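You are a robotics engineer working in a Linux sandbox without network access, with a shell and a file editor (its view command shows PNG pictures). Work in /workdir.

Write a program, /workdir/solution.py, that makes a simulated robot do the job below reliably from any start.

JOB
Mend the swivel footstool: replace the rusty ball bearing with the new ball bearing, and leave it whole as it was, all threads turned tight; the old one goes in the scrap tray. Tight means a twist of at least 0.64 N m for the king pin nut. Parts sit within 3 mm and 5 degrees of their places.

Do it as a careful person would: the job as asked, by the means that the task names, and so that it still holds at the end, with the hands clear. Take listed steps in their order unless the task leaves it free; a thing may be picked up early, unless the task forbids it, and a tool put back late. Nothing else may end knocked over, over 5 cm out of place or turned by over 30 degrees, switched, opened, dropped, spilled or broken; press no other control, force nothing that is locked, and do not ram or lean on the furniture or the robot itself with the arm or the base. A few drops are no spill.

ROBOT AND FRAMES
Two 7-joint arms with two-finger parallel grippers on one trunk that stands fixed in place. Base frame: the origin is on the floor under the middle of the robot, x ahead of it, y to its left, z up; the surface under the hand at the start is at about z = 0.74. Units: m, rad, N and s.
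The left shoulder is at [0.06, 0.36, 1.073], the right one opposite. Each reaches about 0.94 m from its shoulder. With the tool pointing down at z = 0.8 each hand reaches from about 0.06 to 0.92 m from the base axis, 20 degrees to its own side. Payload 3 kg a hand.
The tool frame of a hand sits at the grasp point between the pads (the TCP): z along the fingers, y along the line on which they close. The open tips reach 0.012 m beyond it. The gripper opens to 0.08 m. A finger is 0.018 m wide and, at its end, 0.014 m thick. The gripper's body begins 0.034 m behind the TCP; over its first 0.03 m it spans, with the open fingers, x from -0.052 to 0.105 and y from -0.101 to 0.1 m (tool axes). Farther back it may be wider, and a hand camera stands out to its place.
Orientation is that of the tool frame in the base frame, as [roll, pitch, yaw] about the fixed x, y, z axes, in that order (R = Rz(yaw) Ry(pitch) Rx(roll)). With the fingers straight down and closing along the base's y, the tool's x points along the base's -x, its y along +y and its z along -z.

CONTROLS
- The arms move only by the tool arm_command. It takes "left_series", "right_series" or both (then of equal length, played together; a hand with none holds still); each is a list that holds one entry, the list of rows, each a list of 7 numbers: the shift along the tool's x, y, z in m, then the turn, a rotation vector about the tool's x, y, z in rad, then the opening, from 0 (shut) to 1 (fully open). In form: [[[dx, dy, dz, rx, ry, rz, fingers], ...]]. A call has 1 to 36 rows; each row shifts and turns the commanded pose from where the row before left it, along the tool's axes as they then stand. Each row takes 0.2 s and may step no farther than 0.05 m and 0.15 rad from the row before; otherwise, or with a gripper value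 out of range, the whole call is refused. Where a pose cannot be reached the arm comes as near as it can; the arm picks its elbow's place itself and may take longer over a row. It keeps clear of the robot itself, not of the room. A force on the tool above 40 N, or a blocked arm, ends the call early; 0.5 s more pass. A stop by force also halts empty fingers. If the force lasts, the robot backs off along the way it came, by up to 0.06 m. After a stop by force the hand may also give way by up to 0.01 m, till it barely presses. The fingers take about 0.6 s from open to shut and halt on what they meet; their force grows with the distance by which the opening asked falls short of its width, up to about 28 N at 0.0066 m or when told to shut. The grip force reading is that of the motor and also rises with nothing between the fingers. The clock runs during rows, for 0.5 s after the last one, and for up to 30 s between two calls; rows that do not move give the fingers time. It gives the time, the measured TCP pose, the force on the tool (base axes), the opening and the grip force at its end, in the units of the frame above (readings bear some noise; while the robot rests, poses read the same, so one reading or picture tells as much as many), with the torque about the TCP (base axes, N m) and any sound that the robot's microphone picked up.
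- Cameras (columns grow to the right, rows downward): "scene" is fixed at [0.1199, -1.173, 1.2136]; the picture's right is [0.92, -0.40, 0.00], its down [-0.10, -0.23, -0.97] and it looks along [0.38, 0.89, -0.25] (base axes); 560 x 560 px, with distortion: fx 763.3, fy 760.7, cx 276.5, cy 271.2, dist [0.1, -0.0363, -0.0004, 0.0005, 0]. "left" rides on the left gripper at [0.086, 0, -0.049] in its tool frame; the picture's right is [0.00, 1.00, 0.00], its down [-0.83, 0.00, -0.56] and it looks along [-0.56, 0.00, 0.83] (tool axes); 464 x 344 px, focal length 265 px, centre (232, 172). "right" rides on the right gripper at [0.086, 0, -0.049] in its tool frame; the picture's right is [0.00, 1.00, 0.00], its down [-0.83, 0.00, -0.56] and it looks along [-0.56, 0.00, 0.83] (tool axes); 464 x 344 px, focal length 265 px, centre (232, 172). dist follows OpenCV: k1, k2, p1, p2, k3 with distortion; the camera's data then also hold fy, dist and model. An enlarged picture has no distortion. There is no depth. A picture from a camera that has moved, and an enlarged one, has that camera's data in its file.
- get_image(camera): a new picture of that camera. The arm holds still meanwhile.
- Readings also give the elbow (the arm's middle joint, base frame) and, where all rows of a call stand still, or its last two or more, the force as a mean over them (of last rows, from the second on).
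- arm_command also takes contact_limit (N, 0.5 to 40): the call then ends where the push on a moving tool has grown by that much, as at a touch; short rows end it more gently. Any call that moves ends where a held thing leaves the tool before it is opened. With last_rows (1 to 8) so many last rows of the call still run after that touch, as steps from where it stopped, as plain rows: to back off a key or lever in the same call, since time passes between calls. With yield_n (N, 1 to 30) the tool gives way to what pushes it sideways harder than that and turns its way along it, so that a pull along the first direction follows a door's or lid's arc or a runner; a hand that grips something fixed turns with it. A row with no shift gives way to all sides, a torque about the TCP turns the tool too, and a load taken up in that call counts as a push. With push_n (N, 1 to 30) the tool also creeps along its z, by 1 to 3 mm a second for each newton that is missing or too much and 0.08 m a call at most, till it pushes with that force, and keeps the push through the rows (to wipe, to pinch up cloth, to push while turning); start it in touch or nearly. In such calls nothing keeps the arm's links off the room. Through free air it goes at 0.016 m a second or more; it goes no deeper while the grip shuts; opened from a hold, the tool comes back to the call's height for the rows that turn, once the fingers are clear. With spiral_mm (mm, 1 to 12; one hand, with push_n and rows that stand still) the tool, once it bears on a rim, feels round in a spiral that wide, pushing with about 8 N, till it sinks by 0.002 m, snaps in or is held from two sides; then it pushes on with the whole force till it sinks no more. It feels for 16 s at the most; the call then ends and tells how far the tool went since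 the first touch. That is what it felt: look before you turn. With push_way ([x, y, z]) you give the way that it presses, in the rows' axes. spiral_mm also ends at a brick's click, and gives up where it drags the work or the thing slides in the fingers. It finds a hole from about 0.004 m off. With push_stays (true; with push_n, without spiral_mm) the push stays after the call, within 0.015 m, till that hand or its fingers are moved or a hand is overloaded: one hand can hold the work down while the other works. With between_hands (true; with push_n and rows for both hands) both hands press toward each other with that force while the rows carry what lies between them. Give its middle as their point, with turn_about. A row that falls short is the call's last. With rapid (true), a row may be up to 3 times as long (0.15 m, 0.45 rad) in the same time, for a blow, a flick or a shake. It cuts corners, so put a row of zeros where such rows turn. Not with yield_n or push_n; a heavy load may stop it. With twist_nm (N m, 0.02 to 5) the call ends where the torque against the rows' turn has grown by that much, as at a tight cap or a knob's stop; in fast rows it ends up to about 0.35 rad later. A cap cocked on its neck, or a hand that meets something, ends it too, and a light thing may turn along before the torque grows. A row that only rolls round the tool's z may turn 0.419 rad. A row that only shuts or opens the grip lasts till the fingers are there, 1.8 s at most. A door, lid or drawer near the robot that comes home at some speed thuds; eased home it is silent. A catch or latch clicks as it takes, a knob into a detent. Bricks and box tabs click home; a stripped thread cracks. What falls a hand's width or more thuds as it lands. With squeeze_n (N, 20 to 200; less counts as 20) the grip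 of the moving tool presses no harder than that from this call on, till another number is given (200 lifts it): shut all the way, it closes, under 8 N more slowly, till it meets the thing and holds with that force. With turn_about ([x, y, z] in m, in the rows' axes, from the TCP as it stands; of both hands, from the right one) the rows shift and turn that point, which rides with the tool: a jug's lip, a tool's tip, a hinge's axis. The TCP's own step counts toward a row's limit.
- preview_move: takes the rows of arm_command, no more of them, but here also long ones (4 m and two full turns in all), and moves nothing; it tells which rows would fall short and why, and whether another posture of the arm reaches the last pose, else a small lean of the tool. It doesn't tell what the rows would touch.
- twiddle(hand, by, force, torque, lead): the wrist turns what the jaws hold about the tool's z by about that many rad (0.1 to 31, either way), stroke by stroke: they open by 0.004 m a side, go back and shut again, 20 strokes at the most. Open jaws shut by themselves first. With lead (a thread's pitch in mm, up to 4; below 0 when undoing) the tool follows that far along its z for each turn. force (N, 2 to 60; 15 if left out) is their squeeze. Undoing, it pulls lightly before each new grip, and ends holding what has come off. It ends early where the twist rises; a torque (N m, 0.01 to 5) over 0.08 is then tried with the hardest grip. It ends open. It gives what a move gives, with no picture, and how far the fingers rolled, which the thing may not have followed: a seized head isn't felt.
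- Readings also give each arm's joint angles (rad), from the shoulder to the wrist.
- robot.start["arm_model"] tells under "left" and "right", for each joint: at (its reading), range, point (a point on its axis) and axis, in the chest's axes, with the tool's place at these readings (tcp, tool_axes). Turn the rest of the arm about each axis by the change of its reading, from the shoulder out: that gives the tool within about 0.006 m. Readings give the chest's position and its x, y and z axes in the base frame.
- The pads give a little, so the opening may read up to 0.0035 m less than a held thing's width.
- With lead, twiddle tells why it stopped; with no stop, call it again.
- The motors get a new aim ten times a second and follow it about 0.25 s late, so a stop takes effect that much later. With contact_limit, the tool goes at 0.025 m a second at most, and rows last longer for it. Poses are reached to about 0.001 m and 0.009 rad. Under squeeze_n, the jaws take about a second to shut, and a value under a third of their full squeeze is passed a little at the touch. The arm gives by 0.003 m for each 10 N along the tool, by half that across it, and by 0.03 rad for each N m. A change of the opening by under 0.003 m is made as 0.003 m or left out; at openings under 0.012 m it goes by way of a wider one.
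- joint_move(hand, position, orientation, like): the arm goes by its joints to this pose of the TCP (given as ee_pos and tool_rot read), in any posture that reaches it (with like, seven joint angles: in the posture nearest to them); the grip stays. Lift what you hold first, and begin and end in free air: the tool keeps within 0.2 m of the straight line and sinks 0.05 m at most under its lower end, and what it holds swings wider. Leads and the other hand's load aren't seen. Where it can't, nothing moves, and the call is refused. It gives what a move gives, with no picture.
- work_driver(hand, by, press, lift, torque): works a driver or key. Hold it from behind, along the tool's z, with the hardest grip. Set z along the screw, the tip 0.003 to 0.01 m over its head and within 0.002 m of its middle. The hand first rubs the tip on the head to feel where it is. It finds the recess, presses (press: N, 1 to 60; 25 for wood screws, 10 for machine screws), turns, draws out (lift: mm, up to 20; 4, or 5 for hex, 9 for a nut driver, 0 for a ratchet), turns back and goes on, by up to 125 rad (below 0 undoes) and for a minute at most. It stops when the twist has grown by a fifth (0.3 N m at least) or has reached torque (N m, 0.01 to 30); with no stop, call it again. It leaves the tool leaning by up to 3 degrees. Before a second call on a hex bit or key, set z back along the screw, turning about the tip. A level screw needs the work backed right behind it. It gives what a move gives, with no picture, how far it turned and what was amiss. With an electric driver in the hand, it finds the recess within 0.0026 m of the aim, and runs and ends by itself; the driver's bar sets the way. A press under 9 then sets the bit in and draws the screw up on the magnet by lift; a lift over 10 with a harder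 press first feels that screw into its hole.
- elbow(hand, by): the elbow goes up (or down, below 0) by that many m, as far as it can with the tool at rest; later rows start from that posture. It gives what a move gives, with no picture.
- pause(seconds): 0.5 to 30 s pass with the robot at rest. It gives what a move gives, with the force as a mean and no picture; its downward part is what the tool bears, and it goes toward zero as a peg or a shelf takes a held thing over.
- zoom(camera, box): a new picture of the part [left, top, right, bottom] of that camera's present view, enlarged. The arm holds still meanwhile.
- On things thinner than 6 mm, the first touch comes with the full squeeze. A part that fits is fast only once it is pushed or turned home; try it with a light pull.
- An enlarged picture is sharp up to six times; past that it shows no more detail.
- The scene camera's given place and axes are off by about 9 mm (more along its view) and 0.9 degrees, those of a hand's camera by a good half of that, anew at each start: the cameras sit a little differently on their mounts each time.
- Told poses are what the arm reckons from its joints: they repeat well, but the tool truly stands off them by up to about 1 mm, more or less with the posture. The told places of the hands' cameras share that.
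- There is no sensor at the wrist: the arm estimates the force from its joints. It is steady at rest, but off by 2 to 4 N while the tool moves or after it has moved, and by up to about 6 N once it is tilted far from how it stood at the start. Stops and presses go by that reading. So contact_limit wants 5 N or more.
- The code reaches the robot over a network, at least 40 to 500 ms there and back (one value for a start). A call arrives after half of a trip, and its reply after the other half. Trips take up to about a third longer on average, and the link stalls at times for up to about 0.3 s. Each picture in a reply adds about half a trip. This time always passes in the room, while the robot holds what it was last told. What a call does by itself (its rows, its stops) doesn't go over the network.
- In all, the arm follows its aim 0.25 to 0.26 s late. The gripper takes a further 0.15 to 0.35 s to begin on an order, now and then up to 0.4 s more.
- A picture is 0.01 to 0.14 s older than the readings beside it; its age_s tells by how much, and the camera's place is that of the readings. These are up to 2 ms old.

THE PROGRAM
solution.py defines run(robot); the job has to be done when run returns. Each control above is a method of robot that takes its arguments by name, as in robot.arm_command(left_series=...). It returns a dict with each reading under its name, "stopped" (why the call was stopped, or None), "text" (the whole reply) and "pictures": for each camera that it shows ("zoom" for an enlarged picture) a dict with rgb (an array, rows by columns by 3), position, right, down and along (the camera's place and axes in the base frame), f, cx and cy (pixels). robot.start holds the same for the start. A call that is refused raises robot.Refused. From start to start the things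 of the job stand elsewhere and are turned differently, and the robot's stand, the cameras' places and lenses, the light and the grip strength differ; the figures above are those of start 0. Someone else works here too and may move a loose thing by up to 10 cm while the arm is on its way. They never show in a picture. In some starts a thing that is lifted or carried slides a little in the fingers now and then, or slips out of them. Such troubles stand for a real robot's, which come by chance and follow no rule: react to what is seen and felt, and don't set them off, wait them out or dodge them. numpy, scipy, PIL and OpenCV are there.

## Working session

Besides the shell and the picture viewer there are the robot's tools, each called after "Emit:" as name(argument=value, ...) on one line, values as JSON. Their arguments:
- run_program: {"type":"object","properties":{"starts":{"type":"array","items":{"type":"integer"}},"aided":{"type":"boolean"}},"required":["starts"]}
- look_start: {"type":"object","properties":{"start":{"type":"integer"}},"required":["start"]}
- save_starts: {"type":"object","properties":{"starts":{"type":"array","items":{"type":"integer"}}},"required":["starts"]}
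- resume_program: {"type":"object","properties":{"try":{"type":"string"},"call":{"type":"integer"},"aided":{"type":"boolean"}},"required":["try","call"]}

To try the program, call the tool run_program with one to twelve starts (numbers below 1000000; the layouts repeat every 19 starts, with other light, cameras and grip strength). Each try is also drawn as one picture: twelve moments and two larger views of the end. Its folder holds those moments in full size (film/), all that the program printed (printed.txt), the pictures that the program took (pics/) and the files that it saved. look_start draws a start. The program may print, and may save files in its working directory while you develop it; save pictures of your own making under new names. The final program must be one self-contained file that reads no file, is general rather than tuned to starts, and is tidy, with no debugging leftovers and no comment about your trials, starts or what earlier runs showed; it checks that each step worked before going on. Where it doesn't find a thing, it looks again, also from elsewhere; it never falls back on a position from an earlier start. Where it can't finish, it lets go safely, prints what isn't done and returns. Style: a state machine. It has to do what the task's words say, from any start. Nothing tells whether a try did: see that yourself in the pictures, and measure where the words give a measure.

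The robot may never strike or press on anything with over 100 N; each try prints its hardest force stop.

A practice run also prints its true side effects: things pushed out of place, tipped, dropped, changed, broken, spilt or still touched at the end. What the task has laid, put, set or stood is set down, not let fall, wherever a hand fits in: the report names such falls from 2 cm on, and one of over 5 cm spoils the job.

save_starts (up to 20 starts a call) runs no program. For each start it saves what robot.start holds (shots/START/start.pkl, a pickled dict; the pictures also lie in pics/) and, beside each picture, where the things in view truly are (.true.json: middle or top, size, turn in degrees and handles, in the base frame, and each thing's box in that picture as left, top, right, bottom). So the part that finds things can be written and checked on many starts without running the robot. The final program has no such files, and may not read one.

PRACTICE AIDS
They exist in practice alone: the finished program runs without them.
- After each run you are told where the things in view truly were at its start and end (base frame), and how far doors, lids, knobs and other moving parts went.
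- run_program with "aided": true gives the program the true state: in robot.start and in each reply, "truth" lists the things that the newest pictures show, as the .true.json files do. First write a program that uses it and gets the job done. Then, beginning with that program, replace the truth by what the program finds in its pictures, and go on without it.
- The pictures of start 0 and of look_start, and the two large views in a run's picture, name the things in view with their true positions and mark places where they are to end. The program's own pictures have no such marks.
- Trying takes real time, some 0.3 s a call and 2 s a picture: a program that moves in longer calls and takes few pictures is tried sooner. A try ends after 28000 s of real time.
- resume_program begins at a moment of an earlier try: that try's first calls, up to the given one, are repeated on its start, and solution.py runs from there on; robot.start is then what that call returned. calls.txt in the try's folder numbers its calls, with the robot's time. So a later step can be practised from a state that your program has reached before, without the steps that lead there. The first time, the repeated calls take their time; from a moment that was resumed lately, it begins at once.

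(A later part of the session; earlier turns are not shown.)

```bash
cd /workdir; cp /tmp/solution_053_final.py solution.py; for d in runs/052_start* runs/054_start*; do echo "== $d"; grep -a -E "strokes|twists|slid|SETBACK|jaw offset|STATE (loosen|tighten|unscrew)" $d/log.txt | grep -av twiddle | cut -c1-210 | uniq | awk '{ $1=$1; print }' | grep -av "jaw offset" | uniq -f1 ; done 2>&1 | head -230
```

```text
== runs/052_start103
115.1 p31 grip seat (0.4 -0.2 8.6|-0.0° t0.3) q0.63 slide [ 0.5 -0.3 0.3] -0.4° w 0.03 TRUE(431 560 803 28.0° tilt 0)
159.0 p41 STATE loosen_nut call 108 real 257 rss 116
190.3 p44 grip spanner (-82.5 -3.6 -6.5|-179.5° t0.7) q0.97 slide [-0.5 -0.5 -0. ] 0.8° w 0.0174 TRUE(436 -19 784 134.0° tilt 1)
218.1 p46 STATE loosen_nut call 142 real 312 rss 116
220.1 p47 grip spanner (-83.0 -3.0 -4.7|179.8° t1.5) q0.92 slide [-0.1 -1. 0. ] 1.3° w 0.0174 TRUE(437 -18 930 133.0° tilt 1)
220.1 p47 strokes [(45, 20), (-15, 45)] failed 0
226.0 p48 strokes [(45, 20), (-15, 45)] failed 0
229.8 p49 grip spanner (-83.0 -3.0 -4.7|179.4° t1.5) q0.94 slide [ 0. -0.6 0. ] -0.0° w 0.0174 TRUE(578 345 899 -88.0° tilt 2)
244.6 p50 grip spanner (-82.9 -2.6 -4.4|179.1° t1.7) q0.96 slide [ 0.1 -0.1 0. ] 0.2° w 0.0174 TRUE(584 323 883 -88.0° tilt 2)
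267.0 p50 twists [0. 0.87 1.48 1.55 1.49 1.3 1.15] to 19.8° right [-4.1 -4.9 32.2] widths [0. 0.4 0.7 0.9 0.7 0.4]
268.4 p51 grip spanner (-82.8 -2.6 -4.7|179.1° t1.5) q0.94 slide [ 0.2 -0.1 0. ] 0.0° w 0.0174 TRUE(561 320 884 -74.0° tilt 2)
268.4 p51 slid [-2.68 2.02]
281.1 p51 STATE loosen_nut call 177 real 424 rss 116
282.1 p52 grip spanner (-82.7 -2.8 -4.6|179.6° t1.6) q0.90 slide [ 0.2 0.4 -0. ] 0.1° w 0.0174 TRUE(546 347 928 -74.0° tilt 2)
282.1 p52 strokes [(43, 20), (-17, 45)] failed 0
289.9 p53 strokes [(-3, 45)] failed 0
294.7 p54 grip spanner (-82.7 -2.9 -4.8|179.2° t1.5) q0.91 slide [ 0. -0.7 0. ] -0.2° w 0.0174 TRUE(662 319 898 -134.0° tilt 2)
310.2 p55 grip spanner (-83.0 -2.2 -3.9|178.4° t2.0) q0.95 slide [-0.2 -0.4 0. ] 0.6° w 0.0174 TRUE(651 299 883 -134.0° tilt 2)
339.1 p55 twists [0. 0.57 0.94 0.82 0.74 0.51 0.29 0.17 0.13 0.42 0.12 0.08 0.25 0.08 0.3 ] to 45.0° right [-0.9 -1.3 32.2] widths [0. 0.2 0.2 0.2 0. 0. 0. 0. 0. 0. 0. 0. 0. 0. ]
340.3 p56 grip spanner (-82.9 -2.3 -4.4|179.0° t1.8) q0.94 slide [-0.1 0.3 0. ] 0.3° w 0.0174 TRUE(588 324 885 -91.0° tilt 2)
340.3 p56 slid [-0.63 1.17]
351.6 p56 STATE unscrew_nut call 221 real 597 rss 116
365.4 p57 grip spanner (-82.9 -2.9 -4.3|179.7° t1.9) q0.98 slide [-0.2 0.6 0. ] 0.4° w 0.0174 TRUE(632 455 784 10.0° tilt 1)
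429.2 p60 STATE unscrew_nut call 244 real 726 rss 116
506.2 p62 STATE unscrew_nut call 255 real 849 rss 116
584.1 p64 grip nut (0.9 0.0 -1.8|-30.1° t0.1) q1.00 slide [0.9 0.2 3.2] -0.0° w 0.0166 TRUE(641 559 787 109.0° tilt 0)
616.5 p67 grip cross (-0.2 0.1 -4.8|-44.9° t0.2) q0.85 slide [ 0.1 -0. 0.1] -0.0° w 0.0514 TRUE(369 80 783 -87.0° tilt 0)
644.8 p70 grip ring (0.2 -0.0 -3.8|0.1° t0.5) q1.00 slide [-0.4 0.2 -0.1] -0.2° w 0.0556 TRUE(776 380 783 -26.0° tilt 0)
674.3 p73 grip rusty bearing (-0.3 -0.0 -3.5|-0.3° t0.2) q1.00 slide [-0.4 0.4 0.1] -0.1° w 0.0496 TRUE(460 -53 784 -74.0° tilt 0)
709.5 p77 grip rusty bearing (-0.1 -0.6 -5.2|0.0° t0.2) q0.96 slide [-0.2 -0.8 0.1] -0.0° w 0.0496 TRUE(647 -207 789 -118.0° tilt 0)
745.1 p80 grip new bearing (-0.5 -0.0 -3.8|0.2° t0.3) q0.99 slide [-0.2 -0.3 1.2] -0.2° w 0.0483 TRUE(589 231 941 -90.0° tilt 0)
781.2 p84 grip ring (0.2 -0.0 -4.0|-0.0° t0.6) q1.00 slide [-0.2 0.1 1.1] -0.2° w 0.0556 TRUE(588 231 940 -42.0° tilt 0)
812.0 p88 grip cross (0.2 0.0 -3.7|-44.9° t0.4) q0.84 slide [0.4 0.5 2.1] -0.4° w 0.0514 TRUE(588 232 942 -40.0° tilt 0)
852.0 p92 grip nut (0.1 -0.1 -5.2|-30.0° t0.9) q0.92 slide [ 0.1 -0.4 0.5] -0.2° w 0.0164 TRUE(589 230 941 1.0° tilt 1)
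1036.7 p99 STATE tighten_nut call 475 real 1711 rss 116
1054.9 p101 STATE tighten_nut call 485 real 1736 rss 116
1057.0 p102 grip spanner (-81.6 -2.8 -5.9|-179.4° t1.4) q0.95 slide [0.3 0.7 0. ] 1.3° w 0.0174 TRUE(630 455 929 9.0° tilt 1)
1057.0 p102 strokes [(-34, -16), (26, -50)] failed 0
1064.0 p103 strokes [(-34, -16), (26, -50)] failed 0
1067.9 p104 grip spanner (-81.4 -2.8 -6.5|179.8° t0.9) q0.87 slide [ 0.2 -1. 0. ] -0.4° w 0.0174 TRUE(697 267 898 -165.0° tilt 2)
1083.7 p105 grip spanner (-81.4 -3.4 -6.3|-179.5° t1.4) q0.96 slide [0. 0.3 0. ] 0.1° w 0.0174 TRUE(676 257 884 -165.0° tilt 2)
1104.9 p105 twists [0. 0.22 0.76 0.79 0.93 1.01 1.01] to 16.0° right [-6.5 -3.2 32.6] widths [0. 0. 0.2 0.2 0.4 0.4]
1106.5 p106 grip spanner (-81.1 -3.8 -5.8|179.6° t1.4) q0.94 slide [ 0.4 -1.3 0. ] 0.5° w 0.0174 TRUE(679 242 884 -174.0° tilt 2)
1106.5 p106 slid [1.22 0.57]
1126.7 p107 STATE tighten_nut call 526 real 1915 rss 116
1128.0 p108 grip spanner (-81.2 -3.5 -5.6|179.7° t1.6) q0.92 slide [ 0.3 -0.9 0. ] 0.6° w 0.0174 TRUE(640 280 930 -165.0° tilt 2)
1128.0 p108 strokes [(18, -50)] failed 0
1131.6 p109 strokes [(18, -50)] failed 0
1135.5 p110 grip spanner (-81.3 -3.5 -5.3|179.5° t1.8) q0.97 slide [-0. -0.3 0. ] 0.2° w 0.0174 TRUE(626 339 898 -114.0° tilt 2)
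1152.4 p111 grip spanner (-81.4 -3.4 -4.9|179.5° t2.3) q0.96 slide [-0.1 0.1 0. ] 0.3° w 0.0174 TRUE(623 317 882 -114.0° tilt 2)
1172.5 p111 twists [0. 0.47 1.27 1.38] to 8.6° right [-0.7 2.2 32.5] widths [0. 0.2 0.2]
1174.2 p112 grip spanner (-81.3 -4.0 -4.7|179.3° t2.2) q0.96 slide [ 0. -0.8 0. ] 0.4° w 0.0174 TRUE(626 316 882 -116.0° tilt 2)
1174.2 p112 slid [-0.1 1.09]
1200.8 p114 grip spanner (-81.4 -3.5 -3.8|179.2° t2.9) q0.94 slide [-0.1 -0.4 0. ] 1.1° w 0.0174 TRUE(436 -18 784 136.0° tilt 0)
1243.0 p117 grip spanner (-81.8 -3.4 -7.7|-179.7° t0.2) q0.96 slide [-0.3 -0.5 0. ] 0.4° w 0.0174 TRUE(507 -104 785 -81.0° tilt 1)
1293.5 p123 grip seat (-0.8 -0.0 9.0|0.0° t0.2) q0.71 slide [-0.1 0.5 1.2] -0.3° w 0.03 TRUE(589 232 927 -40.0° tilt 0)
== runs/052_start108
106.1 p31 grip seat (0.3 -0.2 9.4|0.1° t0.2) q0.58 slide [-0.1 -0.2 -0.5] -0.2° w 0.0301 TRUE(401 605 803 36.0° tilt 0)
148.2 p41 STATE loosen_nut call 105 real 247 rss 116
174.1 p44 grip spanner (-82.3 -3.2 -7.3|179.4° t0.2) q0.89 slide [-0.2 -1.9 0. ] 0.0° w 0.0175 TRUE(468 11 785 -137.0° tilt 1)
175.3 p44 SETBACK the spanner slipped out of the fingers
194.5 p47 STATE loosen_nut call 133 real 291 rss 116
207.5 p49 STATE loosen_nut call 141 real 303 rss 116
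209.5 p50 grip spanner (-82.2 -2.8 -6.7|180.0° t0.7) q0.91 slide [ 0.4 -0.5 -0. ] 0.5° w 0.0175 TRUE(466 12 929 -136.0° tilt 1)
209.5 p50 strokes [(47, 18), (-13, 45)] failed 0
213.7 p51 strokes [(47, 20), (-13, 45)] failed 0
217.1 p52 grip spanner (-84.2 -2.9 -7.4|-179.9° t0.2) q0.98 slide [-2.1 0.1 0. ] -0.5° w 0.0175 TRUE(565 367 895 -84.0° tilt 1)
233.5 p53 grip spanner (-84.3 -2.8 -7.1|-180.0° t0.4) q0.97 slide [-0.1 -0.1 0. ] 0.2° w 0.0175 TRUE(574 348 880 -84.0° tilt 1)
253.7 p53 twists [0. 0.02 1.39 1.25 1. 0.98 1.04] to 19.8° right [-4. -4.8 32.5] widths [0. 0.3 0.3 0.3 0.3 0. ]
255.1 p54 grip spanner (-83.9 -2.6 -7.0|179.9° t0.5) q0.92 slide [0.4 0.1 0. ] 0.3° w 0.0175 TRUE(550 342 880 -69.0° tilt 1)
255.1 p54 slid [-1.03 1.02]
266.7 p54 STATE loosen_nut call 177 real 420 rss 116
267.7 p55 grip spanner (-84.0 -2.9 -6.9|-179.8° t0.6) q0.91 slide [0.3 0.1 0. ] 0.4° w 0.0175 TRUE(533 369 925 -69.0° tilt 1)
267.7 p55 strokes [(46, 20), (-14, 45)] failed 0
275.4 p56 strokes [(0, 45)] failed 0
278.4 p56 SETBACK the spanner slipped out of the fingers
328.6 p61 SETBACK the left arm was stopped: stopped in row 14 (left hand): the held thing left the tool; the commanded pose is now the measured one
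328.6 p61 STATE loosen_nut call 209 real 499 rss 116
330.2 p61 SETBACK the spanner slipped out of the fingers
349.6 p65 STATE loosen_nut call 223 real 523 rss 116
368.7 p67 STATE loosen_nut call 237 real 543 rss 116
370.7 p68 grip spanner (-81.8 -2.5 -6.3|179.1° t1.1) q0.90 slide [ 0. -1.4 0. ] 1.4° w 0.0175 TRUE(654 531 928 -149.0° tilt 1)
370.7 p68 strokes [(2, 45)] failed 1
372.6 p68 SETBACK the spanner slipped out of the fingers
423.5 p72 SETBACK the spanner slipped out of the fingers
436.7 p75 STATE loosen_nut call 270 real 626 rss 116
450.2 p77 STATE loosen_nut call 278 real 641 rss 116
452.2 p78 grip spanner (-82.2 -2.6 -6.2|-179.6° t1.4) q0.84 slide [-0.4 0.4 0. ] 1.5° w 0.0175 TRUE(722 519 929 -134.0° tilt 1)
452.2 p78 strokes [(1, 45)] failed 1
455.7 p79 strokes [(1, 45)] failed 1
459.3 p80 grip spanner (-82.0 -2.7 -6.8|-179.7° t1.1) q0.85 slide [ 0.2 -0.2 0. ] -0.4° w 0.0175 TRUE(653 347 898 -130.0° tilt 3)
475.8 p81 grip spanner (-82.0 -2.7 -6.4|179.9° t1.3) q0.90 slide [ 0.1 -0.6 -0. ] 0.3° w 0.0175 TRUE(643 327 883 -130.0° tilt 2)
503.9 p81 twists [ 0. 0.25 0.76 0.75 0.32 0.08 0.05 -0.09 0.02 0.01 -0.16 -0.08 -0.1 -0.23 -0.19] to 45.0° right [-0.5 -0.7 31.8] widths [0. 0.3 0.3 0. 0. 0. 0. 0. 0. 0. 0. 0. 0. 0. ]
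505.1 p82 grip spanner (-82.2 -2.7 -5.8|-179.6° t1.7) q0.92 slide [-0.1 0.1 0. ] 0.7° w 0.0175 TRUE(579 348 884 -88.0° tilt 2)
505.1 p82 slid [-1.05 1.36]
517.0 p82 STATE unscrew_nut call 322 real 811 rss 116
527.8 p83 grip spanner (-82.0 -3.0 -5.6|179.4° t1.8) q0.79 slide [ 0.1 -1.6 -0. ] 0.8° w 0.0175 TRUE(604 486 785 -166.0° tilt 1)
590.3 p86 STATE unscrew_nut call 347 real 924 rss 116
674.7 p88 STATE unscrew_nut call 360 real 1063 rss 116
752.6 p90 grip nut (0.8 0.0 -3.4|-30.1° t2.0) q0.99 slide [0.6 0.2 1.6] -2.0° w 0.0164 TRUE(610 590 786 113.0° tilt 2)
787.0 p93 grip cross (1.1 0.0 -6.7|-44.7° t0.4) q0.85 slide [ 0.5 -0.1 -0.6] -0.1° w 0.0514 TRUE(805 425 783 -40.0° tilt 0)
815.4 p96 grip ring (0.1 0.1 -3.7|-0.0° t0.4) q1.00 slide [ 0.1 0.1 -0.5] -0.0° w 0.0556 TRUE(416 110 782 -65.0° tilt 0)
845.8 p98 SETBACK the rusty bearing slipped out of the fingers
878.5 p103 grip rusty bearing (-0.7 0.3 -5.0|0.1° t0.0) q1.00 slide [-0.2 0.7 -0.6] -0.0° w 0.0486 TRUE(661 -246 789 -116.0° tilt 0)
905.7 p105 SETBACK the new bearing slipped out of the fingers
934.9 p108 SETBACK the new bearing slipped out of the fingers
962.6 p111 SETBACK the fingers came down on top of the new bearing
970.8 p112 SETBACK the new bearing is not where it was
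998.8 p116 grip new bearing (-0.0 0.1 -4.2|-0.2° t0.1) q1.00 slide [0.2 0.1 0.9] -0.1° w 0.0497 TRUE(584 255 941 -70.0° tilt 0)
1029.0 p120 grip ring (-0.3 0.1 -3.9|-0.3° t0.0) q1.00 slide [ 0.2 -0.5 1.4] -0.0° w 0.0556 TRUE(584 256 941 -72.0° tilt 0)
1065.0 p124 grip cross (1.1 0.1 -5.6|-44.7° t0.1) q0.78 slide [ 0.5 -0.3 0.5] 0.0° w 0.0514 TRUE(584 255 941 -40.0° tilt 0)
1102.3 p128 grip nut (0.8 0.1 -6.6|-29.6° t0.7) q0.89 slide [ 0.2 -0.3 -1.1] 0.6° w 0.0164 TRUE(584 256 939 4.0° tilt 1)
1281.1 p135 STATE tighten_nut call 635 real 2060 rss 143
1295.1 p137 STATE tighten_nut call 644 real 2076 rss 143
1297.1 p138 grip spanner (-81.8 -3.2 -5.8|179.9° t0.9) q0.83 slide [ 0.3 -1.4 0. ] 0.8° w 0.0175 TRUE(604 488 929 -165.0° tilt 1)
1297.1 p138 strokes [(-31, -20), (29, -50)] failed 0
1300.5 p139 strokes [(-32, -18), (28, -50)] failed 0
1304.2 p140 grip spanner (-83.0 -3.1 -7.3|179.9° t0.4) q0.94 slide [-1.3 0. 0. ] -1.1° w 0.0175 TRUE(690 294 896 -164.0° tilt 1)
1318.8 p141 grip spanner (-83.1 -3.0 -6.8|179.8° t0.5) q0.97 slide [-0.1 0. 0. ] 0.4° w 0.0175 TRUE(672 282 880 -164.0° tilt 0)
1343.0 p141 twists [0. 0.59 0.91 0.88 1.12 1.23 1.26 1.14 1.17 1.15] to 18.0° right [-4.1 -3.4 33.2] widths [0. 0. 0. 0. 0. 0.3 0.3 0.3 0.3]
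1344.6 p142 grip spanner (-82.7 -4.2 -6.5|179.8° t0.9) q0.95 slide [ 0.3 -1.3 0. ] 0.6° w 0.0175 TRUE(675 265 881 -175.0° tilt 1)
1344.6 p142 slid [0.73 0.54]
1371.0 p144 grip spanner (-82.9 -3.5 -6.2|179.4° t0.8) q0.92 slide [ 0.2 -1. 0. ] 0.8° w 0.0175 TRUE(467 0 782 139.0° tilt 0)
1396.7 p146 SETBACK the spanner slipped out of the fingers
1440.8 p151 grip spanner (-83.2 -3.2 -7.6|179.6° t0.3) q0.90 slide [-1. -1.4 0. ] -0.2° w 0.0175 TRUE(487 -126 785 -79.0° tilt 1)
1485.1 p157 grip seat (0.3 0.0 9.5|0.1° t0.1) q0.69 slide [ 0.5 -0.8 1. ] -0.1° w 0.0301 TRUE(583 255 927 -41.0° tilt 0)
== runs/052_start127
117.1 p31 grip seat (-0.5 -0.2 8.3|-0.3° t0.2) q0.69 slide [-0.3 0.1 0.1] 0.1° w 0.0299 TRUE(399 605 803 36.0° tilt 0)
164.7 p41 STATE loosen_nut call 105 real 239 rss 116
193.2 p44 grip spanner (-82.7 -3.6 -6.9|179.8° t0.5) q0.93 slide [-0.6 -2.2 0. ] -0.2° w 0.0175 TRUE(469 11 784 -137.0° tilt 1)
224.0 p46 STATE loosen_nut call 138 real 284 rss 116
226.2 p47 grip spanner (-82.0 -2.8 -6.1|179.1° t0.9) q0.82 slide [ 0.3 -2.2 0. ] 1.1° w 0.0175 TRUE(467 13 929 -137.0° tilt 1)
226.2 p47 strokes [(48, 18), (-12, 45)] failed 0
230.8 p48 strokes [(48, 18), (-12, 45)] failed 0
234.8 p49 grip spanner (-82.0 -2.8 -6.0|179.0° t1.0) q0.99 slide [-0. -0.1 0. ] 0.1° w 0.0175 TRUE(563 369 898 -83.0° tilt 2)
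251.4 p50 grip spanner (-82.0 -2.8 -5.5|178.8° t1.4) q0.96 slide [ 0.1 -0.2 0. ] 0.4° w 0.0175 TRUE(572 348 883 -83.0° tilt 2)
274.5 p50 twists [0. 0.95 1.36 1.3 1.42 1.23 1.19] to 18.0° right [-5.3 -6.6 32.7] widths [0. 0.4 0.5 0.7 0.4 0.4]
276.1 p51 grip spanner (-81.6 -2.6 -5.7|179.1° t1.2) q0.94 slide [0.5 0.5 0. ] 0.2° w 0.0175 TRUE(551 344 884 -71.0° tilt 2)
276.1 p51 slid [-2.48 2.38]
287.7 p51 STATE loosen_nut call 174 real 417 rss 116
288.8 p52 grip spanner (-81.6 -2.7 -5.6|178.7° t1.2) q0.86 slide [ 0.5 -0.2 0. ] 0.3° w 0.0175 TRUE(535 371 929 -71.0° tilt 2)
288.8 p52 strokes [(46, 18), (-14, 45)] failed 0
296.4 p53 strokes [(-1, 45)] failed 0
301.1 p54 grip spanner (-81.6 -2.8 -6.0|178.7° t1.1) q0.89 slide [-0.1 -0.1 0. ] -0.2° w 0.0175 TRUE(651 349 899 -130.0° tilt 2)
317.5 p55 grip spanner (-81.6 -4.0 -5.7|178.5° t1.3) q0.95 slide [ 0. -1.5 0. ] 0.1° w 0.0175 TRUE(640 330 883 -129.0° tilt 2)
350.2 p55 twists [ 0. 0.88 0.77 0.58 0.17 -0.01 -0.01 -0.01 0.03 0.16 0.29 0.16 0.16 0.23 0.18] to 45.0° right [-1.5 -4.4 32.7] widths [0. 0.2 0. 0. 0. 0. 0. 0. 0. 0. 0. 0. 0. 0. ]
351.5 p56 grip spanner (-81.5 -3.2 -5.0|178.8° t1.7) q0.91 slide [ 0.1 -0.3 0. ] 0.6° w 0.0175 TRUE(576 350 883 -87.0° tilt 2)
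351.5 p56 slid [-1.1 1.34]
364.0 p56 STATE unscrew_nut call 220 real 612 rss 116
374.3 p57 grip spanner (-81.5 -3.1 -4.6|178.6° t2.0) q0.88 slide [ 0.2 -0.4 -0. ] 1.0° w 0.0175 TRUE(606 487 784 -166.0° tilt 1)
436.7 p60 STATE unscrew_nut call 244 real 725 rss 116
515.0 p62 STATE unscrew_nut call 255 real 850 rss 116
594.7 p64 grip nut (0.9 0.1 -1.5|-30.0° t0.6) q1.00 slide [0.9 0.3 3.5] -0.6° w 0.0167 TRUE(609 575 786 111.0° tilt 1)
628.6 p67 grip cross (-0.2 0.0 -4.7|-44.8° t0.1) q0.93 slide [-0.3 -0. -0.1] -0.1° w 0.0517 TRUE(805 424 783 -40.0° tilt 0)
661.6 p70 grip ring (0.0 0.0 -3.9|0.1° t0.2) q1.00 slide [-0.3 0.3 -0.2] -0.2° w 0.0558 TRUE(401 110 783 -64.0° tilt 0)
692.7 p73 grip rusty bearing (0.0 0.1 -4.4|-0.1° t0.1) q1.00 slide [-0.2 0.2 0.1] -0.1° w 0.0496 TRUE(460 6 784 -70.0° tilt 0)
732.7 p77 grip rusty bearing (-0.4 -0.7 -5.8|0.0° t0.3) q1.00 slide [-0.2 -1. -0.3] -0.4° w 0.0496 TRUE(659 -247 789 -125.0° tilt 0)
768.7 p80 grip new bearing (-0.5 0.1 -4.2|-0.4° t0.1) q1.00 slide [ 0. -0.1 0.9] -0.1° w 0.0491 TRUE(583 257 941 -63.0° tilt 0)
820.1 p84 grip ring (-0.8 0.0 -2.8|-0.0° t0.2) q1.00 slide [-0.2 0.3 1. ] -0.1° w 0.0558 TRUE(584 258 940 -39.0° tilt 0)
854.3 p88 grip cross (0.8 0.2 -5.5|-44.7° t0.6) q0.80 slide [ 0.6 -0.3 1. ] -0.2° w 0.0517 TRUE(582 258 941 -38.0° tilt 1)
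894.2 p92 grip nut (0.1 0.1 -4.2|-29.7° t0.3) q0.94 slide [-0.4 -0.5 1.8] -0.1° w 0.0167 TRUE(582 257 942 4.0° tilt 0)
1064.2 p97 STATE tighten_nut call 468 real 1742 rss 116
1082.1 p99 STATE tighten_nut call 479 real 1761 rss 116
1084.2 p100 grip spanner (-81.4 -2.8 -6.1|179.7° t0.9) q0.84 slide [ 0.1 -1.1 -0. ] 1.0° w 0.0175 TRUE(605 485 929 -166.0° tilt 1)
1084.2 p100 strokes [(-31, -20), (29, -50)] failed 0
1087.8 p101 strokes [(-31, -20), (29, -50)] failed 0
1092.1 p102 grip spanner (-81.3 -3.1 -6.4|179.6° t0.9) q0.92 slide [ 0. -0.5 0. ] -0.2° w 0.0175 TRUE(687 301 898 -161.0° tilt 2)
1114.4 p103 grip spanner (-81.5 -3.0 -5.9|179.5° t1.1) q0.95 slide [-0.1 0. 0. ] 0.4° w 0.0175 TRUE(668 289 883 -161.0° tilt 2)
1138.4 p103 twists [0. 0.32 0.62 0.75 1.05 0.92 1.11 1.12 1.14] to 20.0° right [-5.5 -1.9 32.3] widths [0. 0. 0.2 0.2 0.2 0.2 0.4 0.4]
1140.1 p104 grip spanner (-81.2 -3.5 -5.9|179.5° t1.2) q0.92 slide [ 0.1 -0.6 0. ] 0.3° w 0.0175 TRUE(673 269 883 -174.0° tilt 2)
1140.1 p104 slid [1.01 0.87]
1167.4 p106 grip spanner (-81.4 -3.3 -5.6|179.3° t1.4) q0.95 slide [ 0. -0.6 0. ] 0.6° w 0.0175 TRUE(466 -2 784 139.0° tilt 1)
1205.9 p109 grip spanner (-83.3 -3.3 -6.5|180.0° t0.2) q0.99 slide [-0.7 -0.1 0. ] 0.2° w 0.0175 TRUE(486 -126 784 -80.0° tilt 0)
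1254.8 p115 grip seat (-0.3 0.0 10.1|0.1° t0.3) q0.69 slide [-0.3 -0.2 1.5] -0.3° w 0.0299 TRUE(581 258 928 -39.0° tilt 0)
== runs/052_start133
128.8 p31 grip seat (0.2 0.0 8.5|0.3° t0.2) q0.71 slide [-0.3 -0.1 -0.2] -0.4° w 0.0299 TRUE(445 530 803 24.0° tilt 0)
181.2 p41 STATE loosen_nut call 107 real 250 rss 117
216.0 p44 grip spanner (-81.2 -2.9 -6.5|179.5° t0.9) q0.94 slide [ 0.6 -0.7 0. ] 0.8° w 0.0173 TRUE(452 -3 786 134.0° tilt 1)
251.3 p46 STATE loosen_nut call 138 real 303 rss 117
253.5 p47 grip spanner (-81.9 -2.8 -5.5|-179.9° t1.3) q0.83 slide [ 0.3 -0.5 0. ] 1.1° w 0.0173 TRUE(450 -2 929 135.0° tilt 1)
253.5 p47 strokes [(-46, 45), (14, 45)] failed 0
258.2 p48 strokes [(-46, 45), (14, 45)] failed 0
262.9 p49 grip spanner (-81.8 -2.8 -5.7|179.7° t1.3) q0.96 slide [ 0.1 -0.5 0. ] -0.1° w 0.0173 TRUE(697 161 898 177.0° tilt 2)
295.1 p50 grip spanner (-81.9 -2.8 -5.0|-179.9° t1.7) q0.92 slide [-0. 0.5 0. ] 0.5° w 0.0173 TRUE(675 157 883 177.0° tilt 2)
328.4 p50 twists [ 0. 0.39 1.31 1.21 1.33 1.1 0.8 0.69 0.35 0.27 0.03 -0.1 0.06 0.01 0.15] to 45.0° right [ 4. 0. 31.6] widths [0. 0. 0.4 0.4 0.4 0.4 0. 0. 0. 0. 0. 0. 0. 0. ]
329.9 p51 grip spanner (-81.5 -2.5 -5.9|179.3° t1.1) q0.92 slide [ 0.3 -0.4 0. ] -0.2° w 0.0173 TRUE(652 221 885 -140.0° tilt 3)
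329.9 p51 slid [-0.16 2.71]
342.4 p51 STATE unscrew_nut call 191 real 499 rss 117
350.9 p52 grip spanner (-81.4 -2.6 -5.9|179.8° t1.1) q0.88 slide [0.3 0.3 0. ] -0.2° w 0.0173 TRUE(635 378 785 -177.0° tilt 2)
425.7 p55 STATE unscrew_nut call 214 real 621 rss 117
477.0 p57 STATE unscrew_nut call 223 real 704 rss 117
560.0 p59 STATE unscrew_nut call 233 real 833 rss 117
602.9 p61 grip nut (0.7 -0.1 -1.8|-30.0° t0.2) q1.00 slide [ 0.7 -0.1 3.2] 0.0° w 0.0163 TRUE(460 320 785 -126.0° tilt 0)
642.4 p64 grip cross (0.0 -0.0 -4.8|-45.0° t0.4) q0.93 slide [ 0.2 0. -0.2] 0.1° w 0.0513 TRUE(685 530 783 1.0° tilt 0)
677.6 p67 grip ring (-0.3 -0.1 -3.7|-0.0° t0.2) q1.00 slide [-0.3 0. 0.2] -0.0° w 0.0547 TRUE(370 80 783 -93.0° tilt 0)
711.3 p70 grip rusty bearing (0.5 -0.1 -3.4|-0.0° t0.4) q0.99 slide [ 0. -0.5 -0. ] 0.0° w 0.0493 TRUE(460 -25 784 -99.0° tilt 0)
751.7 p74 grip rusty bearing (-0.6 -0.1 -5.2|0.1° t0.2) q0.95 slide [ 0.2 -0.1 0.3] -0.1° w 0.0493 TRUE(636 -254 789 -138.0° tilt 0)
791.2 p77 grip new bearing (0.0 -0.1 -3.2|0.2° t0.1) q1.00 slide [ 0.3 -0. 1. ] -0.0° w 0.0486 TRUE(582 161 941 -152.0° tilt 0)
817.5 p80 SETBACK the ring is not where it was
855.2 p84 grip ring (-0.1 -0.1 -2.6|-0.0° t0.2) q1.00 slide [ 0.2 -0.1 1.5] -0.0° w 0.0541 TRUE(582 162 940 53.0° tilt 0)
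894.6 p88 grip cross (0.0 -0.1 -4.5|-45.1° t0.2) q0.94 slide [0.4 0.1 1. ] 0.0° w 0.0513 TRUE(582 162 940 -44.0° tilt 0)
943.2 p92 grip nut (-0.8 -0.0 -4.8|-30.1° t0.2) q0.94 slide [-0.3 0.8 0.9] -0.1° w 0.0163 TRUE(581 161 941 -126.0° tilt 0)
1144.5 p99 STATE tighten_nut call 474 real 1721 rss 117
1161.5 p101 STATE tighten_nut call 483 real 1738 rss 117
1163.7 p102 grip spanner (-81.8 -3.3 -5.6|-179.3° t1.4) q0.91 slide [ 0.4 0.2 -0. ] 1.0° w 0.0173 TRUE(634 380 929 -178.0° tilt 1)
1163.7 p102 strokes [(23, -50), (-37, -14)] failed 0
1168.4 p103 strokes [(23, -50), (-37, -14)] failed 0
1173.2 p104 grip spanner (-82.1 -3.0 -4.9|-179.5° t1.6) q0.94 slide [-0.3 -0.1 0. ] 0.4° w 0.0173 TRUE(619 269 899 -113.0° tilt 2)
1195.7 p105 grip spanner (-82.1 -2.8 -4.9|180.0° t1.5) q0.90 slide [ 0.1 -0.4 0. ] 0.0° w 0.0173 TRUE(616 247 885 -113.0° tilt 3)
1222.8 p105 twists [0. 0.82 0.87 0.97 1.17 1.16 1.14 1.29 1.25] to 17.2° right [-0.3 1.3 32.1] widths [0. 0. 0. 0. 0. 0. 0. 0.]
1224.6 p106 grip spanner (-82.0 -3.8 -4.1|179.9° t2.0) q0.92 slide [ 0.2 -1.5 0. ] 0.6° w 0.0173 TRUE(632 238 885 -124.0° tilt 2)
1224.6 p106 slid [-0.1 0.95]
1257.1 p108 grip spanner (-82.1 -3.4 -3.9|-179.0° t2.6) q0.91 slide [-0. 0.3 -0. ] 0.8° w 0.0173 TRUE(468 -17 786 138.0° tilt 1)
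1303.0 p111 grip spanner (-81.8 -3.0 -6.1|-179.4° t1.1) q0.88 slide [0.4 0.4 0. ] 1.0° w 0.0173 TRUE(495 -211 784 -111.0° tilt 1)
1355.2 p117 grip seat (0.3 -0.2 9.6|-0.2° t0.2) q0.73 slide [ 0.2 -0. 1.4] -0.1° w 0.0299 TRUE(581 161 927 -44.0° tilt 0)
== runs/052_start136
113.1 p31 grip seat (-0.4 -0.3 9.5|0.5° t0.6) q0.60 slide [0. 0.1 0.4] -0.4° w 0.03 TRUE(400 605 803 36.0° tilt 0)
158.1 p41 STATE loosen_nut call 110 real 254 rss 117
174.3 p43 STATE loosen_nut call 120 real 269 rss 117
176.4 p44 grip spanner (-82.2 -2.7 -4.3|180.0° t1.3) q0.89 slide [0.6 0.1 0. ] 1.5° w 0.0175 TRUE(587 -24 929 -108.0° tilt 1)
176.4 p44 strokes [(-41, 45), (19, 45)] failed 0
181.1 p45 strokes [(-42, 45), (18, 45)] failed 0
184.8 p46 grip spanner (-82.2 -2.8 -4.5|179.5° t1.1) q0.90 slide [ 0. -0.7 0. ] -0.1° w 0.0175 TRUE(720 302 899 -173.0° tilt 2)
201.6 p47 grip spanner (-82.1 -3.1 -4.1|179.9° t1.4) q0.92 slide [ 0.1 0.1 -0. ] 0.3° w 0.0173 TRUE(698 294 884 -172.0° tilt 3)
220.8 p47 twists [0. 0.55 1.24 1.52 1.37] to 13.8° right [ 6.3 4.1 31.9] widths [0.2 0.9 1.4 1.7]
222.7 p48 grip spanner (-81.2 -3.2 -5.0|179.8° t0.8) q0.95 slide [ 0.9 -0. 0. ] -0.3° w 0.0175 TRUE(696 301 885 -169.0° tilt 3)
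222.7 p48 slid [-0.05 2.33]
234.6 p48 STATE loosen_nut call 154 real 378 rss 117
235.7 p49 grip spanner (-81.2 -3.2 -4.3|179.5° t1.3) q0.91 slide [ 0.9 -0.4 0. ] 0.1° w 0.0175 TRUE(726 315 929 -169.0° tilt 3)
```

```bash
cd /workdir; cat src/p3_arm.py; sed -n 95,216p src/p1_shapes.py
```

```text
# ---------------------------------------------------------------- arms

class Setback(Exception):
    """A step went wrong in a way that a fresh attempt may mend."""


class Lost(Setback):
    """The thing in hand has slipped out of the fingers."""


class Short(Setback):
    """An arm has not got to where it was sent."""


class Arm:
    """One arm with its gripper and camera."""

    TOOL_AXES = np.array([-1.0, 1.0, -1.0])
    WRIST_BEHIND, WRIST_ASIDE = 0.207, 0.088
    FULL_OPENING = 0.08

    def __init__(self, robot, side, team):
        start = robot.start
        model = start["arm_model"][side]
        self.robot, self.side, self.team = robot, side, team
        self.shoulder = start["chest position"] + np.array(model["point"][1]) @ np.array(start["chest axes"])
        self.roll_sense = np.sign(model["axis"][6][2])
        self.roll_range = np.sort(np.array(model["range"][6]) * self.roll_sense)
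        self.read(robot.pause(seconds=0.5))
        self.aim, self.first_joints = self.pose, self.joints
        self.opening = self.FULL_OPENING
        self.camera = Camera(robot.get_image(camera=side)["pictures"][side], self.pose)
        self.load = self.held = None
        self.makeshift = self.fell_short = False
        self.midline = 0.0
        self.barred = []
        team.append(self)

    def read(self, reply):
        side = self.side
        self.pose = pose(*reply[f"{side}_ee_pos"])
        self.pose[:3, :3] = Rotation.from_euler("xyz", reply[f"{side}_tool_rot"]).as_matrix() * self.TOOL_AXES
        self.force = np.array(reply[f"{side}_contact_force"])
        self.torque = np.array(reply[f"{side}_ft_torque"])
        self.width = reply[f"{side}_gripper_width"]
        self.squeeze = reply[f"{side}_grip_force"]
        self.joints = np.array(reply[f"{side}_joint angles"])
        self.elbow = np.array(reply[f"{side}_elbow"])
        self.hindered = any("out of reach" in name for name in reply)

    def take_reply(self, reply):
        """Takes in the readings of both arms; a stop sets every aim to the measured pose."""
        DBG.reply = reply  #dbg
        for arm in self.team:
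            arm.read(reply)
            if reply["stopped"]:
                arm.aim = arm.pose
        if reply["stopped"] and "as much as was asked" not in reply["stopped"]: log(self.side, "STOP", reply["stopped"][:150], fmt(self.pose), self.force)  #dbg
        if "sound" in reply["text"].lower() or "hear" in reply["text"].lower(): log("SOUND", [l for l in reply["text"].splitlines() if "sound" in l.lower() or "hear" in l.lower()])  #dbg
        if np.abs(self.joints[[2, 4]]).max() > 1.5 or self.joints[5] < 0.1: log("JOINTS", self.side, fmt(self.pose), self.joints)  #dbg
        if abs(self.elbow_aside()) > 0.17: log("ELBOW", self.side, "%.3f" % self.elbow_aside(), fmt(self.pose), reply[self.side + "_joint angles"])  #dbg
        if self.load and self.width < self.load.least_width:
            lost, self.load = self.load, None
            lost.lose(self.pose)
            lost.on_stool = False
            self.aim = self.pose
            raise Lost(f"the {lost.name} slipped out of the fingers")
        return reply["stopped"]

    def roll(self, hand, near=None):
        """The wrist's last joint at this pose, as the hand's turn away from the arm's direction."""
        near = self.roll_range.mean() if near is None else near
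        return near + wrap(yaw_of(hand) - bearing_to(self.shoulder, hand[:3, 3]) - near)

    def wrist(self, hand):
        """Where the forearm ends at this pose: behind the hand, and a little toward the shoulder."""
        inward = (self.shoulder - hand[:3, 3]) @ hand[:3, :2]
        return transform(hand, [*(self.WRIST_ASIDE * inward / np.linalg.norm(inward)), self.WRIST_BEHIND])

    def forearm(self, hand):
        """Points along the lower part of the forearm, as low as it may lie at this pose."""
        return np.linspace(self.wrist(hand), self.shoulder, 20)[:7]

    def stretch(self, hand):
        return np.linalg.norm(self.wrist(hand) - self.shoulder)

    def drawn_in(self, hand):
        """This pose or, if it overstretches the arm, one as much nearer to the shoulder as it takes."""
        inward = pose(yaw=bearing_to(hand[:3, 3], self.shoulder))[:3, 0]
        return pose(*inward * 1.1 * max(0.0, self.stretch(hand) - 0.716)) @ hand

    def reaches(self, hand, stretch=0.70, margin=0.12):
        low, high = self.roll_range
        return 0.27 < self.stretch(hand) < stretch and low + margin < self.roll(hand) < high - margin

    def is_barred(self, hand):
        return any(distance(hand, barred) < 0.03 and angle_between(hand, barred) < 0.3 for barred in self.barred)

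    def elbow_aside(self):
        """How far the elbow stands to the left of the upright plane through shoulder and wrist."""
        wrist = transform(self.pose, (0, 0, self.WRIST_BEHIND))
        return (self.elbow - self.shoulder) @ pose(yaw=bearing_to(self.shoulder, wrist))[:3, 1]

    def is_twisted(self):
        """Tells whether the elbow has swung out, or the wrist has flipped over, on the way to a joint's limit."""
        return abs(self.elbow_aside()) > 0.1 or abs(self.joints[2]) > 0.85 or abs(self.joints[4]) > 2.0

    def unwind(self):
        """Takes the hand into free air and brings the arm back into the posture that it began with."""
        log("UNWIND", self.side, fmt(self.pose), self.joints)  #dbg
        aside, like = float(self.shoulder[1]), self.first_joints.tolist()
        with suppress(Short):
            self.swing_over(pose(0.58, aside, 1.12))
        log("UNWINDING", self.side, fmt(self.pose), self.joints)  #dbg
        for ahead in (0.58, 0.5, 0.64, 0.54):
            with suppress(self.robot.Refused):
                self.take_reply(self.robot.joint_move(hand=self.side, position=[ahead, aside, 1.1],
                                                      orientation=[pi, 0.0, pi], like=like))
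                break
        log("UNWOUND", self.side, fmt(self.pose), self.joints)  #dbg
        self.aim, self.fell_short = self.pose, False

    def gripping(self, place, grip):
        """The pose at which the fingers, whose middle lies a little off the TCP, close evenly."""
        return place @ grip @ pose(y=-self.midline)

    def short_of(self, hand):
        """How far the hand has yet to go along its axis to this pose."""
        return (self.pose - hand)[:3, 3] @ hand[:3, 2]

    def route(self, goal, step):
        """Poses on a straight way to the goal, turning the way that the wrist allows."""
        first = self.roll(self.aim, self.joints[6] * self.roll_sense)
        last = self.roll(goal, first) if abs(self.roll(goal, first) - first) < 0.2 else self.roll(goal)
        ends = []
        for hand, roll in ((self.aim, first), (goal, last)):
            yaw = bearing_to(self.shoulder, hand[:3, 3]) + roll
            ends.append(np.r_[hand[:3, 3], yaw, to_twist(pose(yaw=-yaw) @ hand)[3:]])
        change = ends[1] - ends[0]
        turn = abs(change[3]) + np.linalg.norm(change[4:])
        count = max(1, math.ceil(max(np.linalg.norm(change[:3]) / step, turn / 0.14)))
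        stops = (ends[0] + change * k / count for k in range(1, count + 1))
        return [pose(*stop[:4]) @ from_twist(np.r_[0, 0, 0, stop[4:]]) for stop in stops]

    def play(self, poses, **options):
        """Runs through the poses; gives the reason if the robot stopped on the way."""
        poses = [*poses, poses[-1]]
        for first in range(0, len(poses), 36):
            rows = []
            for hand in poses[first:first + 36]:
                twist = to_twist(inverse(self.aim) @ hand) * np.tile(self.TOOL_AXES, 2)
                rows.append([*twist.tolist(), self.opening / self.FULL_OPENING])
                self.aim = hand
            stopped = self.take_reply(self.robot.arm_command(**{f"{self.side}_series": [rows]}, **options))
            if "out of reach" in DBG.reply["text"]: log("REACH", self.side, fmt(self.aim), fmt(self.pose), [v for k, v in DBG.reply.items() if "out of reach" in k])  #dbg
            if stopped or "push_n" in options:
                self.aim = self.pose
                return stopped
            miss = to_twist(inverse(self.aim) @ self.pose)
            give = np.linalg.norm(self.force) / 1200
            if np.linalg.norm(miss[:3]) > 0.015 + give or np.linalg.norm(miss[3:]) > 0.1:
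                log("SHORT", self.side, fmt(self.aim), fmt(self.pose), DBG.reply[self.side + "_joint angles"])  #dbg
                self.aim, self.fell_short = self.pose, True
                raise Short(f"the {self.side} arm fell short of its way")
        return None

    def follow(self, poses):
        """Moves through free air."""
        stopped = self.play(poses)
        if stopped:
            raise Setback(f"the {self.side} arm was stopped: {stopped}")

    def go(self, goal, step=None):
        self.follow(self.route(goal, step or (0.03 if self.load else 0.045)))

    def rise_to(self, height):
        """Goes straight up, and inward where it must to stay within reach."""
        if self.aim[2, 3] < height - 0.005:
            self.follow([self.drawn_in(hand) for hand in self.route(raised(self.aim, height - self.aim[2, 3]), 0.03)])

    def swing_over(self, goal):
        """Moves high over the table, by way of nearer points if the straight way would overstretch the arm.

        For a wide turn the hand is set upright, since a leaning wrist would sweep far round it.
        """
        if abs(self.roll(goal) - self.roll(self.aim)) > 0.8 and max(tilt_of(goal), tilt_of(self.aim)) > 0.2:
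            self.go(self.drawn_in(level(self.aim)))
            self.swing_over(self.drawn_in(level(goal)))
        excess = max(map(self.stretch, self.route(goal, 0.045))) - max(0.714, self.stretch(goal))
        if excess > 0.002:
            inward = pose(*pose(yaw=bearing_to(goal[:3, 3], self.shoulder))[:3, 0] * (excess + 0.02))
            self.go(inward @ self.aim)
            self.go(inward @ goal)
        self.go(goal)
        self.aim = self.pose

    def settle(self, goal, within=0.0004):
        self.go(goal)
        self.trim(goal, within)

    def trim(self, goal, within):
        """Works off the error that the arm is left with at its goal."""
        for _ in range(5):
            miss = to_twist(inverse(self.pose) @ goal)
            if np.linalg.norm(miss[:3]) < within and np.linalg.norm(miss[3:]) < 0.01:
                break
            self.go(self.aim @ from_twist(0.8 * miss))

    def feel(self, shift, limit=6.0, step=0.002):
        """Shifts the hand slowly; tells whether it touched something on the way."""
        return bool(self.play(self.route(pose(*shift) @ self.aim, step), contact_limit=limit))

    def feel_to(self, height, limit=6.0, step=0.002):
        return self.feel((0, 0, height - self.pose[2, 3]), limit, step)

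    def set_fingers(self, opening):
        self.opening = float(np.clip(opening, 0.0, self.FULL_OPENING))
        self.play([self.aim] * 2)

    def look(self, points=None):
        """A picture of the hand camera, enlarged on the given points where that helps."""
        return self.look_into(None if points is None else self.camera.zoom_box(self.pose, points))

    def look_into(self, box):
        reply = self.robot.zoom(camera=self.side, box=box) if box else self.robot.get_image(camera=self.side)
        DBG.picture(reply, self)  #dbg
        return View(reply["pictures"]["zoom" if box else self.side], self.camera, self.pose, self.width)


def surroundings(shape, place, margin):
    """Points that frame an outline, with a margin all round."""
    points = transform(place, shape.points)
    return np.vstack([points + [dx, dy, 0] for dx in (-margin, margin) for dy in (-margin, margin)])


class Thing:
    """A thing of the job: its shape, how it is held, and where it is thought to be.

    height:    of its top face over the table it lies on
    cell:      the grid on which its outline is matched from close by
    period:    the turn after which it looks the same, 0 if it is round
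    footprint: discs (x, radius) that cover it and the open fingers round it
    grips:     poses of the hand in its frame; width is what the fingers then span
    standoff:  how far over a grip the hand must be to see all of it
    seated:    the height of its top face over the king pin's top, on the stool
    tumbles:   how it may lie after a fall: its tilt, and which of its sides is down, in degrees
    """

    def __init__(self, name, shape, height, cell, period, footprint, grips=(), width=0.0, standoff=0.06,
                 seated=None, detail=None, tumbles=()):
        self.name, self.shape, self.height, self.cell, self.period = name, shape, height, cell, period
        self.footprint, self.grips, self.width, self.standoff = footprint, grips, width, standoff
        self.seated, self.detail, self.tumbles = seated, detail or shape, list(tumbles)
        self.least_width = width - 0.008
        self.place = self.last_seen = self.home = None
        self.on_stool = False
        self.failed_grips = []

    def lose(self, last_seen):
        self.place, self.last_seen = None, last_seen

    def points(self):
        return transform(self.place, self.shape.points)

    def makeshift_grips(self):
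        """Grips that serve to bring it out of a tight spot."""
        return [grip @ pose(pitch=radians(lean)) for lean in (0, -10, -18, 15, 30) for grip in self.grips]

    def turn_step(self, cell):
        """A turn that is small enough for matching on this grid."""
        points, tangents = self.shape.points - self.shape.points.mean(0), self.shape.tangents
        return 1.6 * cell / max(np.abs((points * tangents).sum(1)).max(), 5 * cell)

    def turns(self, cell, span=None):
        """The turns to try in matching, over the span or all round."""
        if not self.period:
            return [0.0]
        step = self.turn_step(cell)
        if span is None:
            return list(np.arange(0, self.period, step))
        count = math.ceil(span / step)
        return list(np.arange(-count, count + 1) * step)

    def lowest(self, place):
        """The height of its lowest point in this pose: on its rim, or on the pegs farther in."""
        underside = [self.shape.points * [share, share, 0] - [0, 0, depth]
                     for share, depth in ((1.0, min(self.height, THICKEST_RIM)), (0.65, self.height))]
        return transform(place, underside)[..., 2].min()

    def all_round(self, places, cell):
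        """These poses, set down on a surface at height 0 and swung all round its origin."""
        return [pose(z=-self.lowest(place), yaw=yaw) @ place
                for place in places for yaw in np.arange(0, 2 * pi, self.turn_step(cell))]

    def flat_rests(self, cell):
        """Its poses when it lies flat on a surface at height 0."""
        return [pose(z=self.height, yaw=turn) for turn in self.turns(cell)]

    def tipped_rests(self, cell):
        """Its poses when it leans or stands on edge on a surface at height 0."""
        return self.all_round([pose(pitch=tilt) @ pose(yaw=side) for tilt, side in np.radians(self.tumbles)], cell)

    def propped_rests(self, cell):
        """Its poses when it is propped up steeply against something that stands at the origin."""
        return []

    def alike(self, place):
        """The poses in which the thing lies just as it does in this one."""
        step = {0: pi / 12, pi / 3: pi / 3}.get(self.period, 2 * pi)
        return [place @ pose(yaw=k * step) for k in range(round(2 * pi / step))]


class Spanner(Thing):
    """The spanner, whose jaw points to the other side when it has fallen on its back."""

    MIDDLE = -0.085

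    def __init__(self):
        super().__init__("spanner", SPANNER, 0.0064, 0.0015, 2 * pi,
                         [(0, 0.035), (-0.08, 0.045), (-0.13, 0.035), (-0.18, 0.03)],
                         grips=[pose(-0.082, -0.0023, 0.007, pi)], width=0.018, standoff=0.12, detail=JAW,
                         tumbles=[*product((10, 22), (0, 180)), *product((30, 55), (90, 270))])
        self.jaw_turn, self.least_width = JAW_TURN, 0.002

    def propped_rests(self, cell):
        return self.all_round([pose(0.085, pitch=radians(tilt)) @ rolled(radians(roll)) @ pose(yaw=end) @ pose(0.092)
                               for tilt in (35, 47) for end in (0, pi) for roll in (0, -40, 40, -85, 85)], cell)

    def turn_over(self):
        self.shape, self.detail = carried(self.shape, MIRROR), carried(self.detail, MIRROR)
        self.grips, self.jaw_turn = [MIRROR @ self.grips[0] @ MIRROR], -self.jaw_turn

    def makeshift_grips(self):
        return []

    def width_at(self, along):
        """What the fingers span when they close across it this far from the jaw."""
        return np.ptp(self.shape.points[np.abs(self.shape.points[:, 0] - along) < 0.011, 1])

    def hold_at(self, along):
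        self.grips = [pose(np.clip(along, -0.09, -0.072), *self.grips[0][1:3, 3], pi)]

    def balance(self, droop):
        """Moves the grip along the shank, toward the end that has sunk."""
        self.hold_at(self.grips[0][0, 3] - math.copysign(0.005, droop))

    def stand_on_edge(self, x, y, z, yaw):
        """Notes that it stands on edge, with its middle at this point."""
        self.place = pose(x, y, z, yaw) @ rolled(pi / 2) @ pose(-self.MIDDLE)
```

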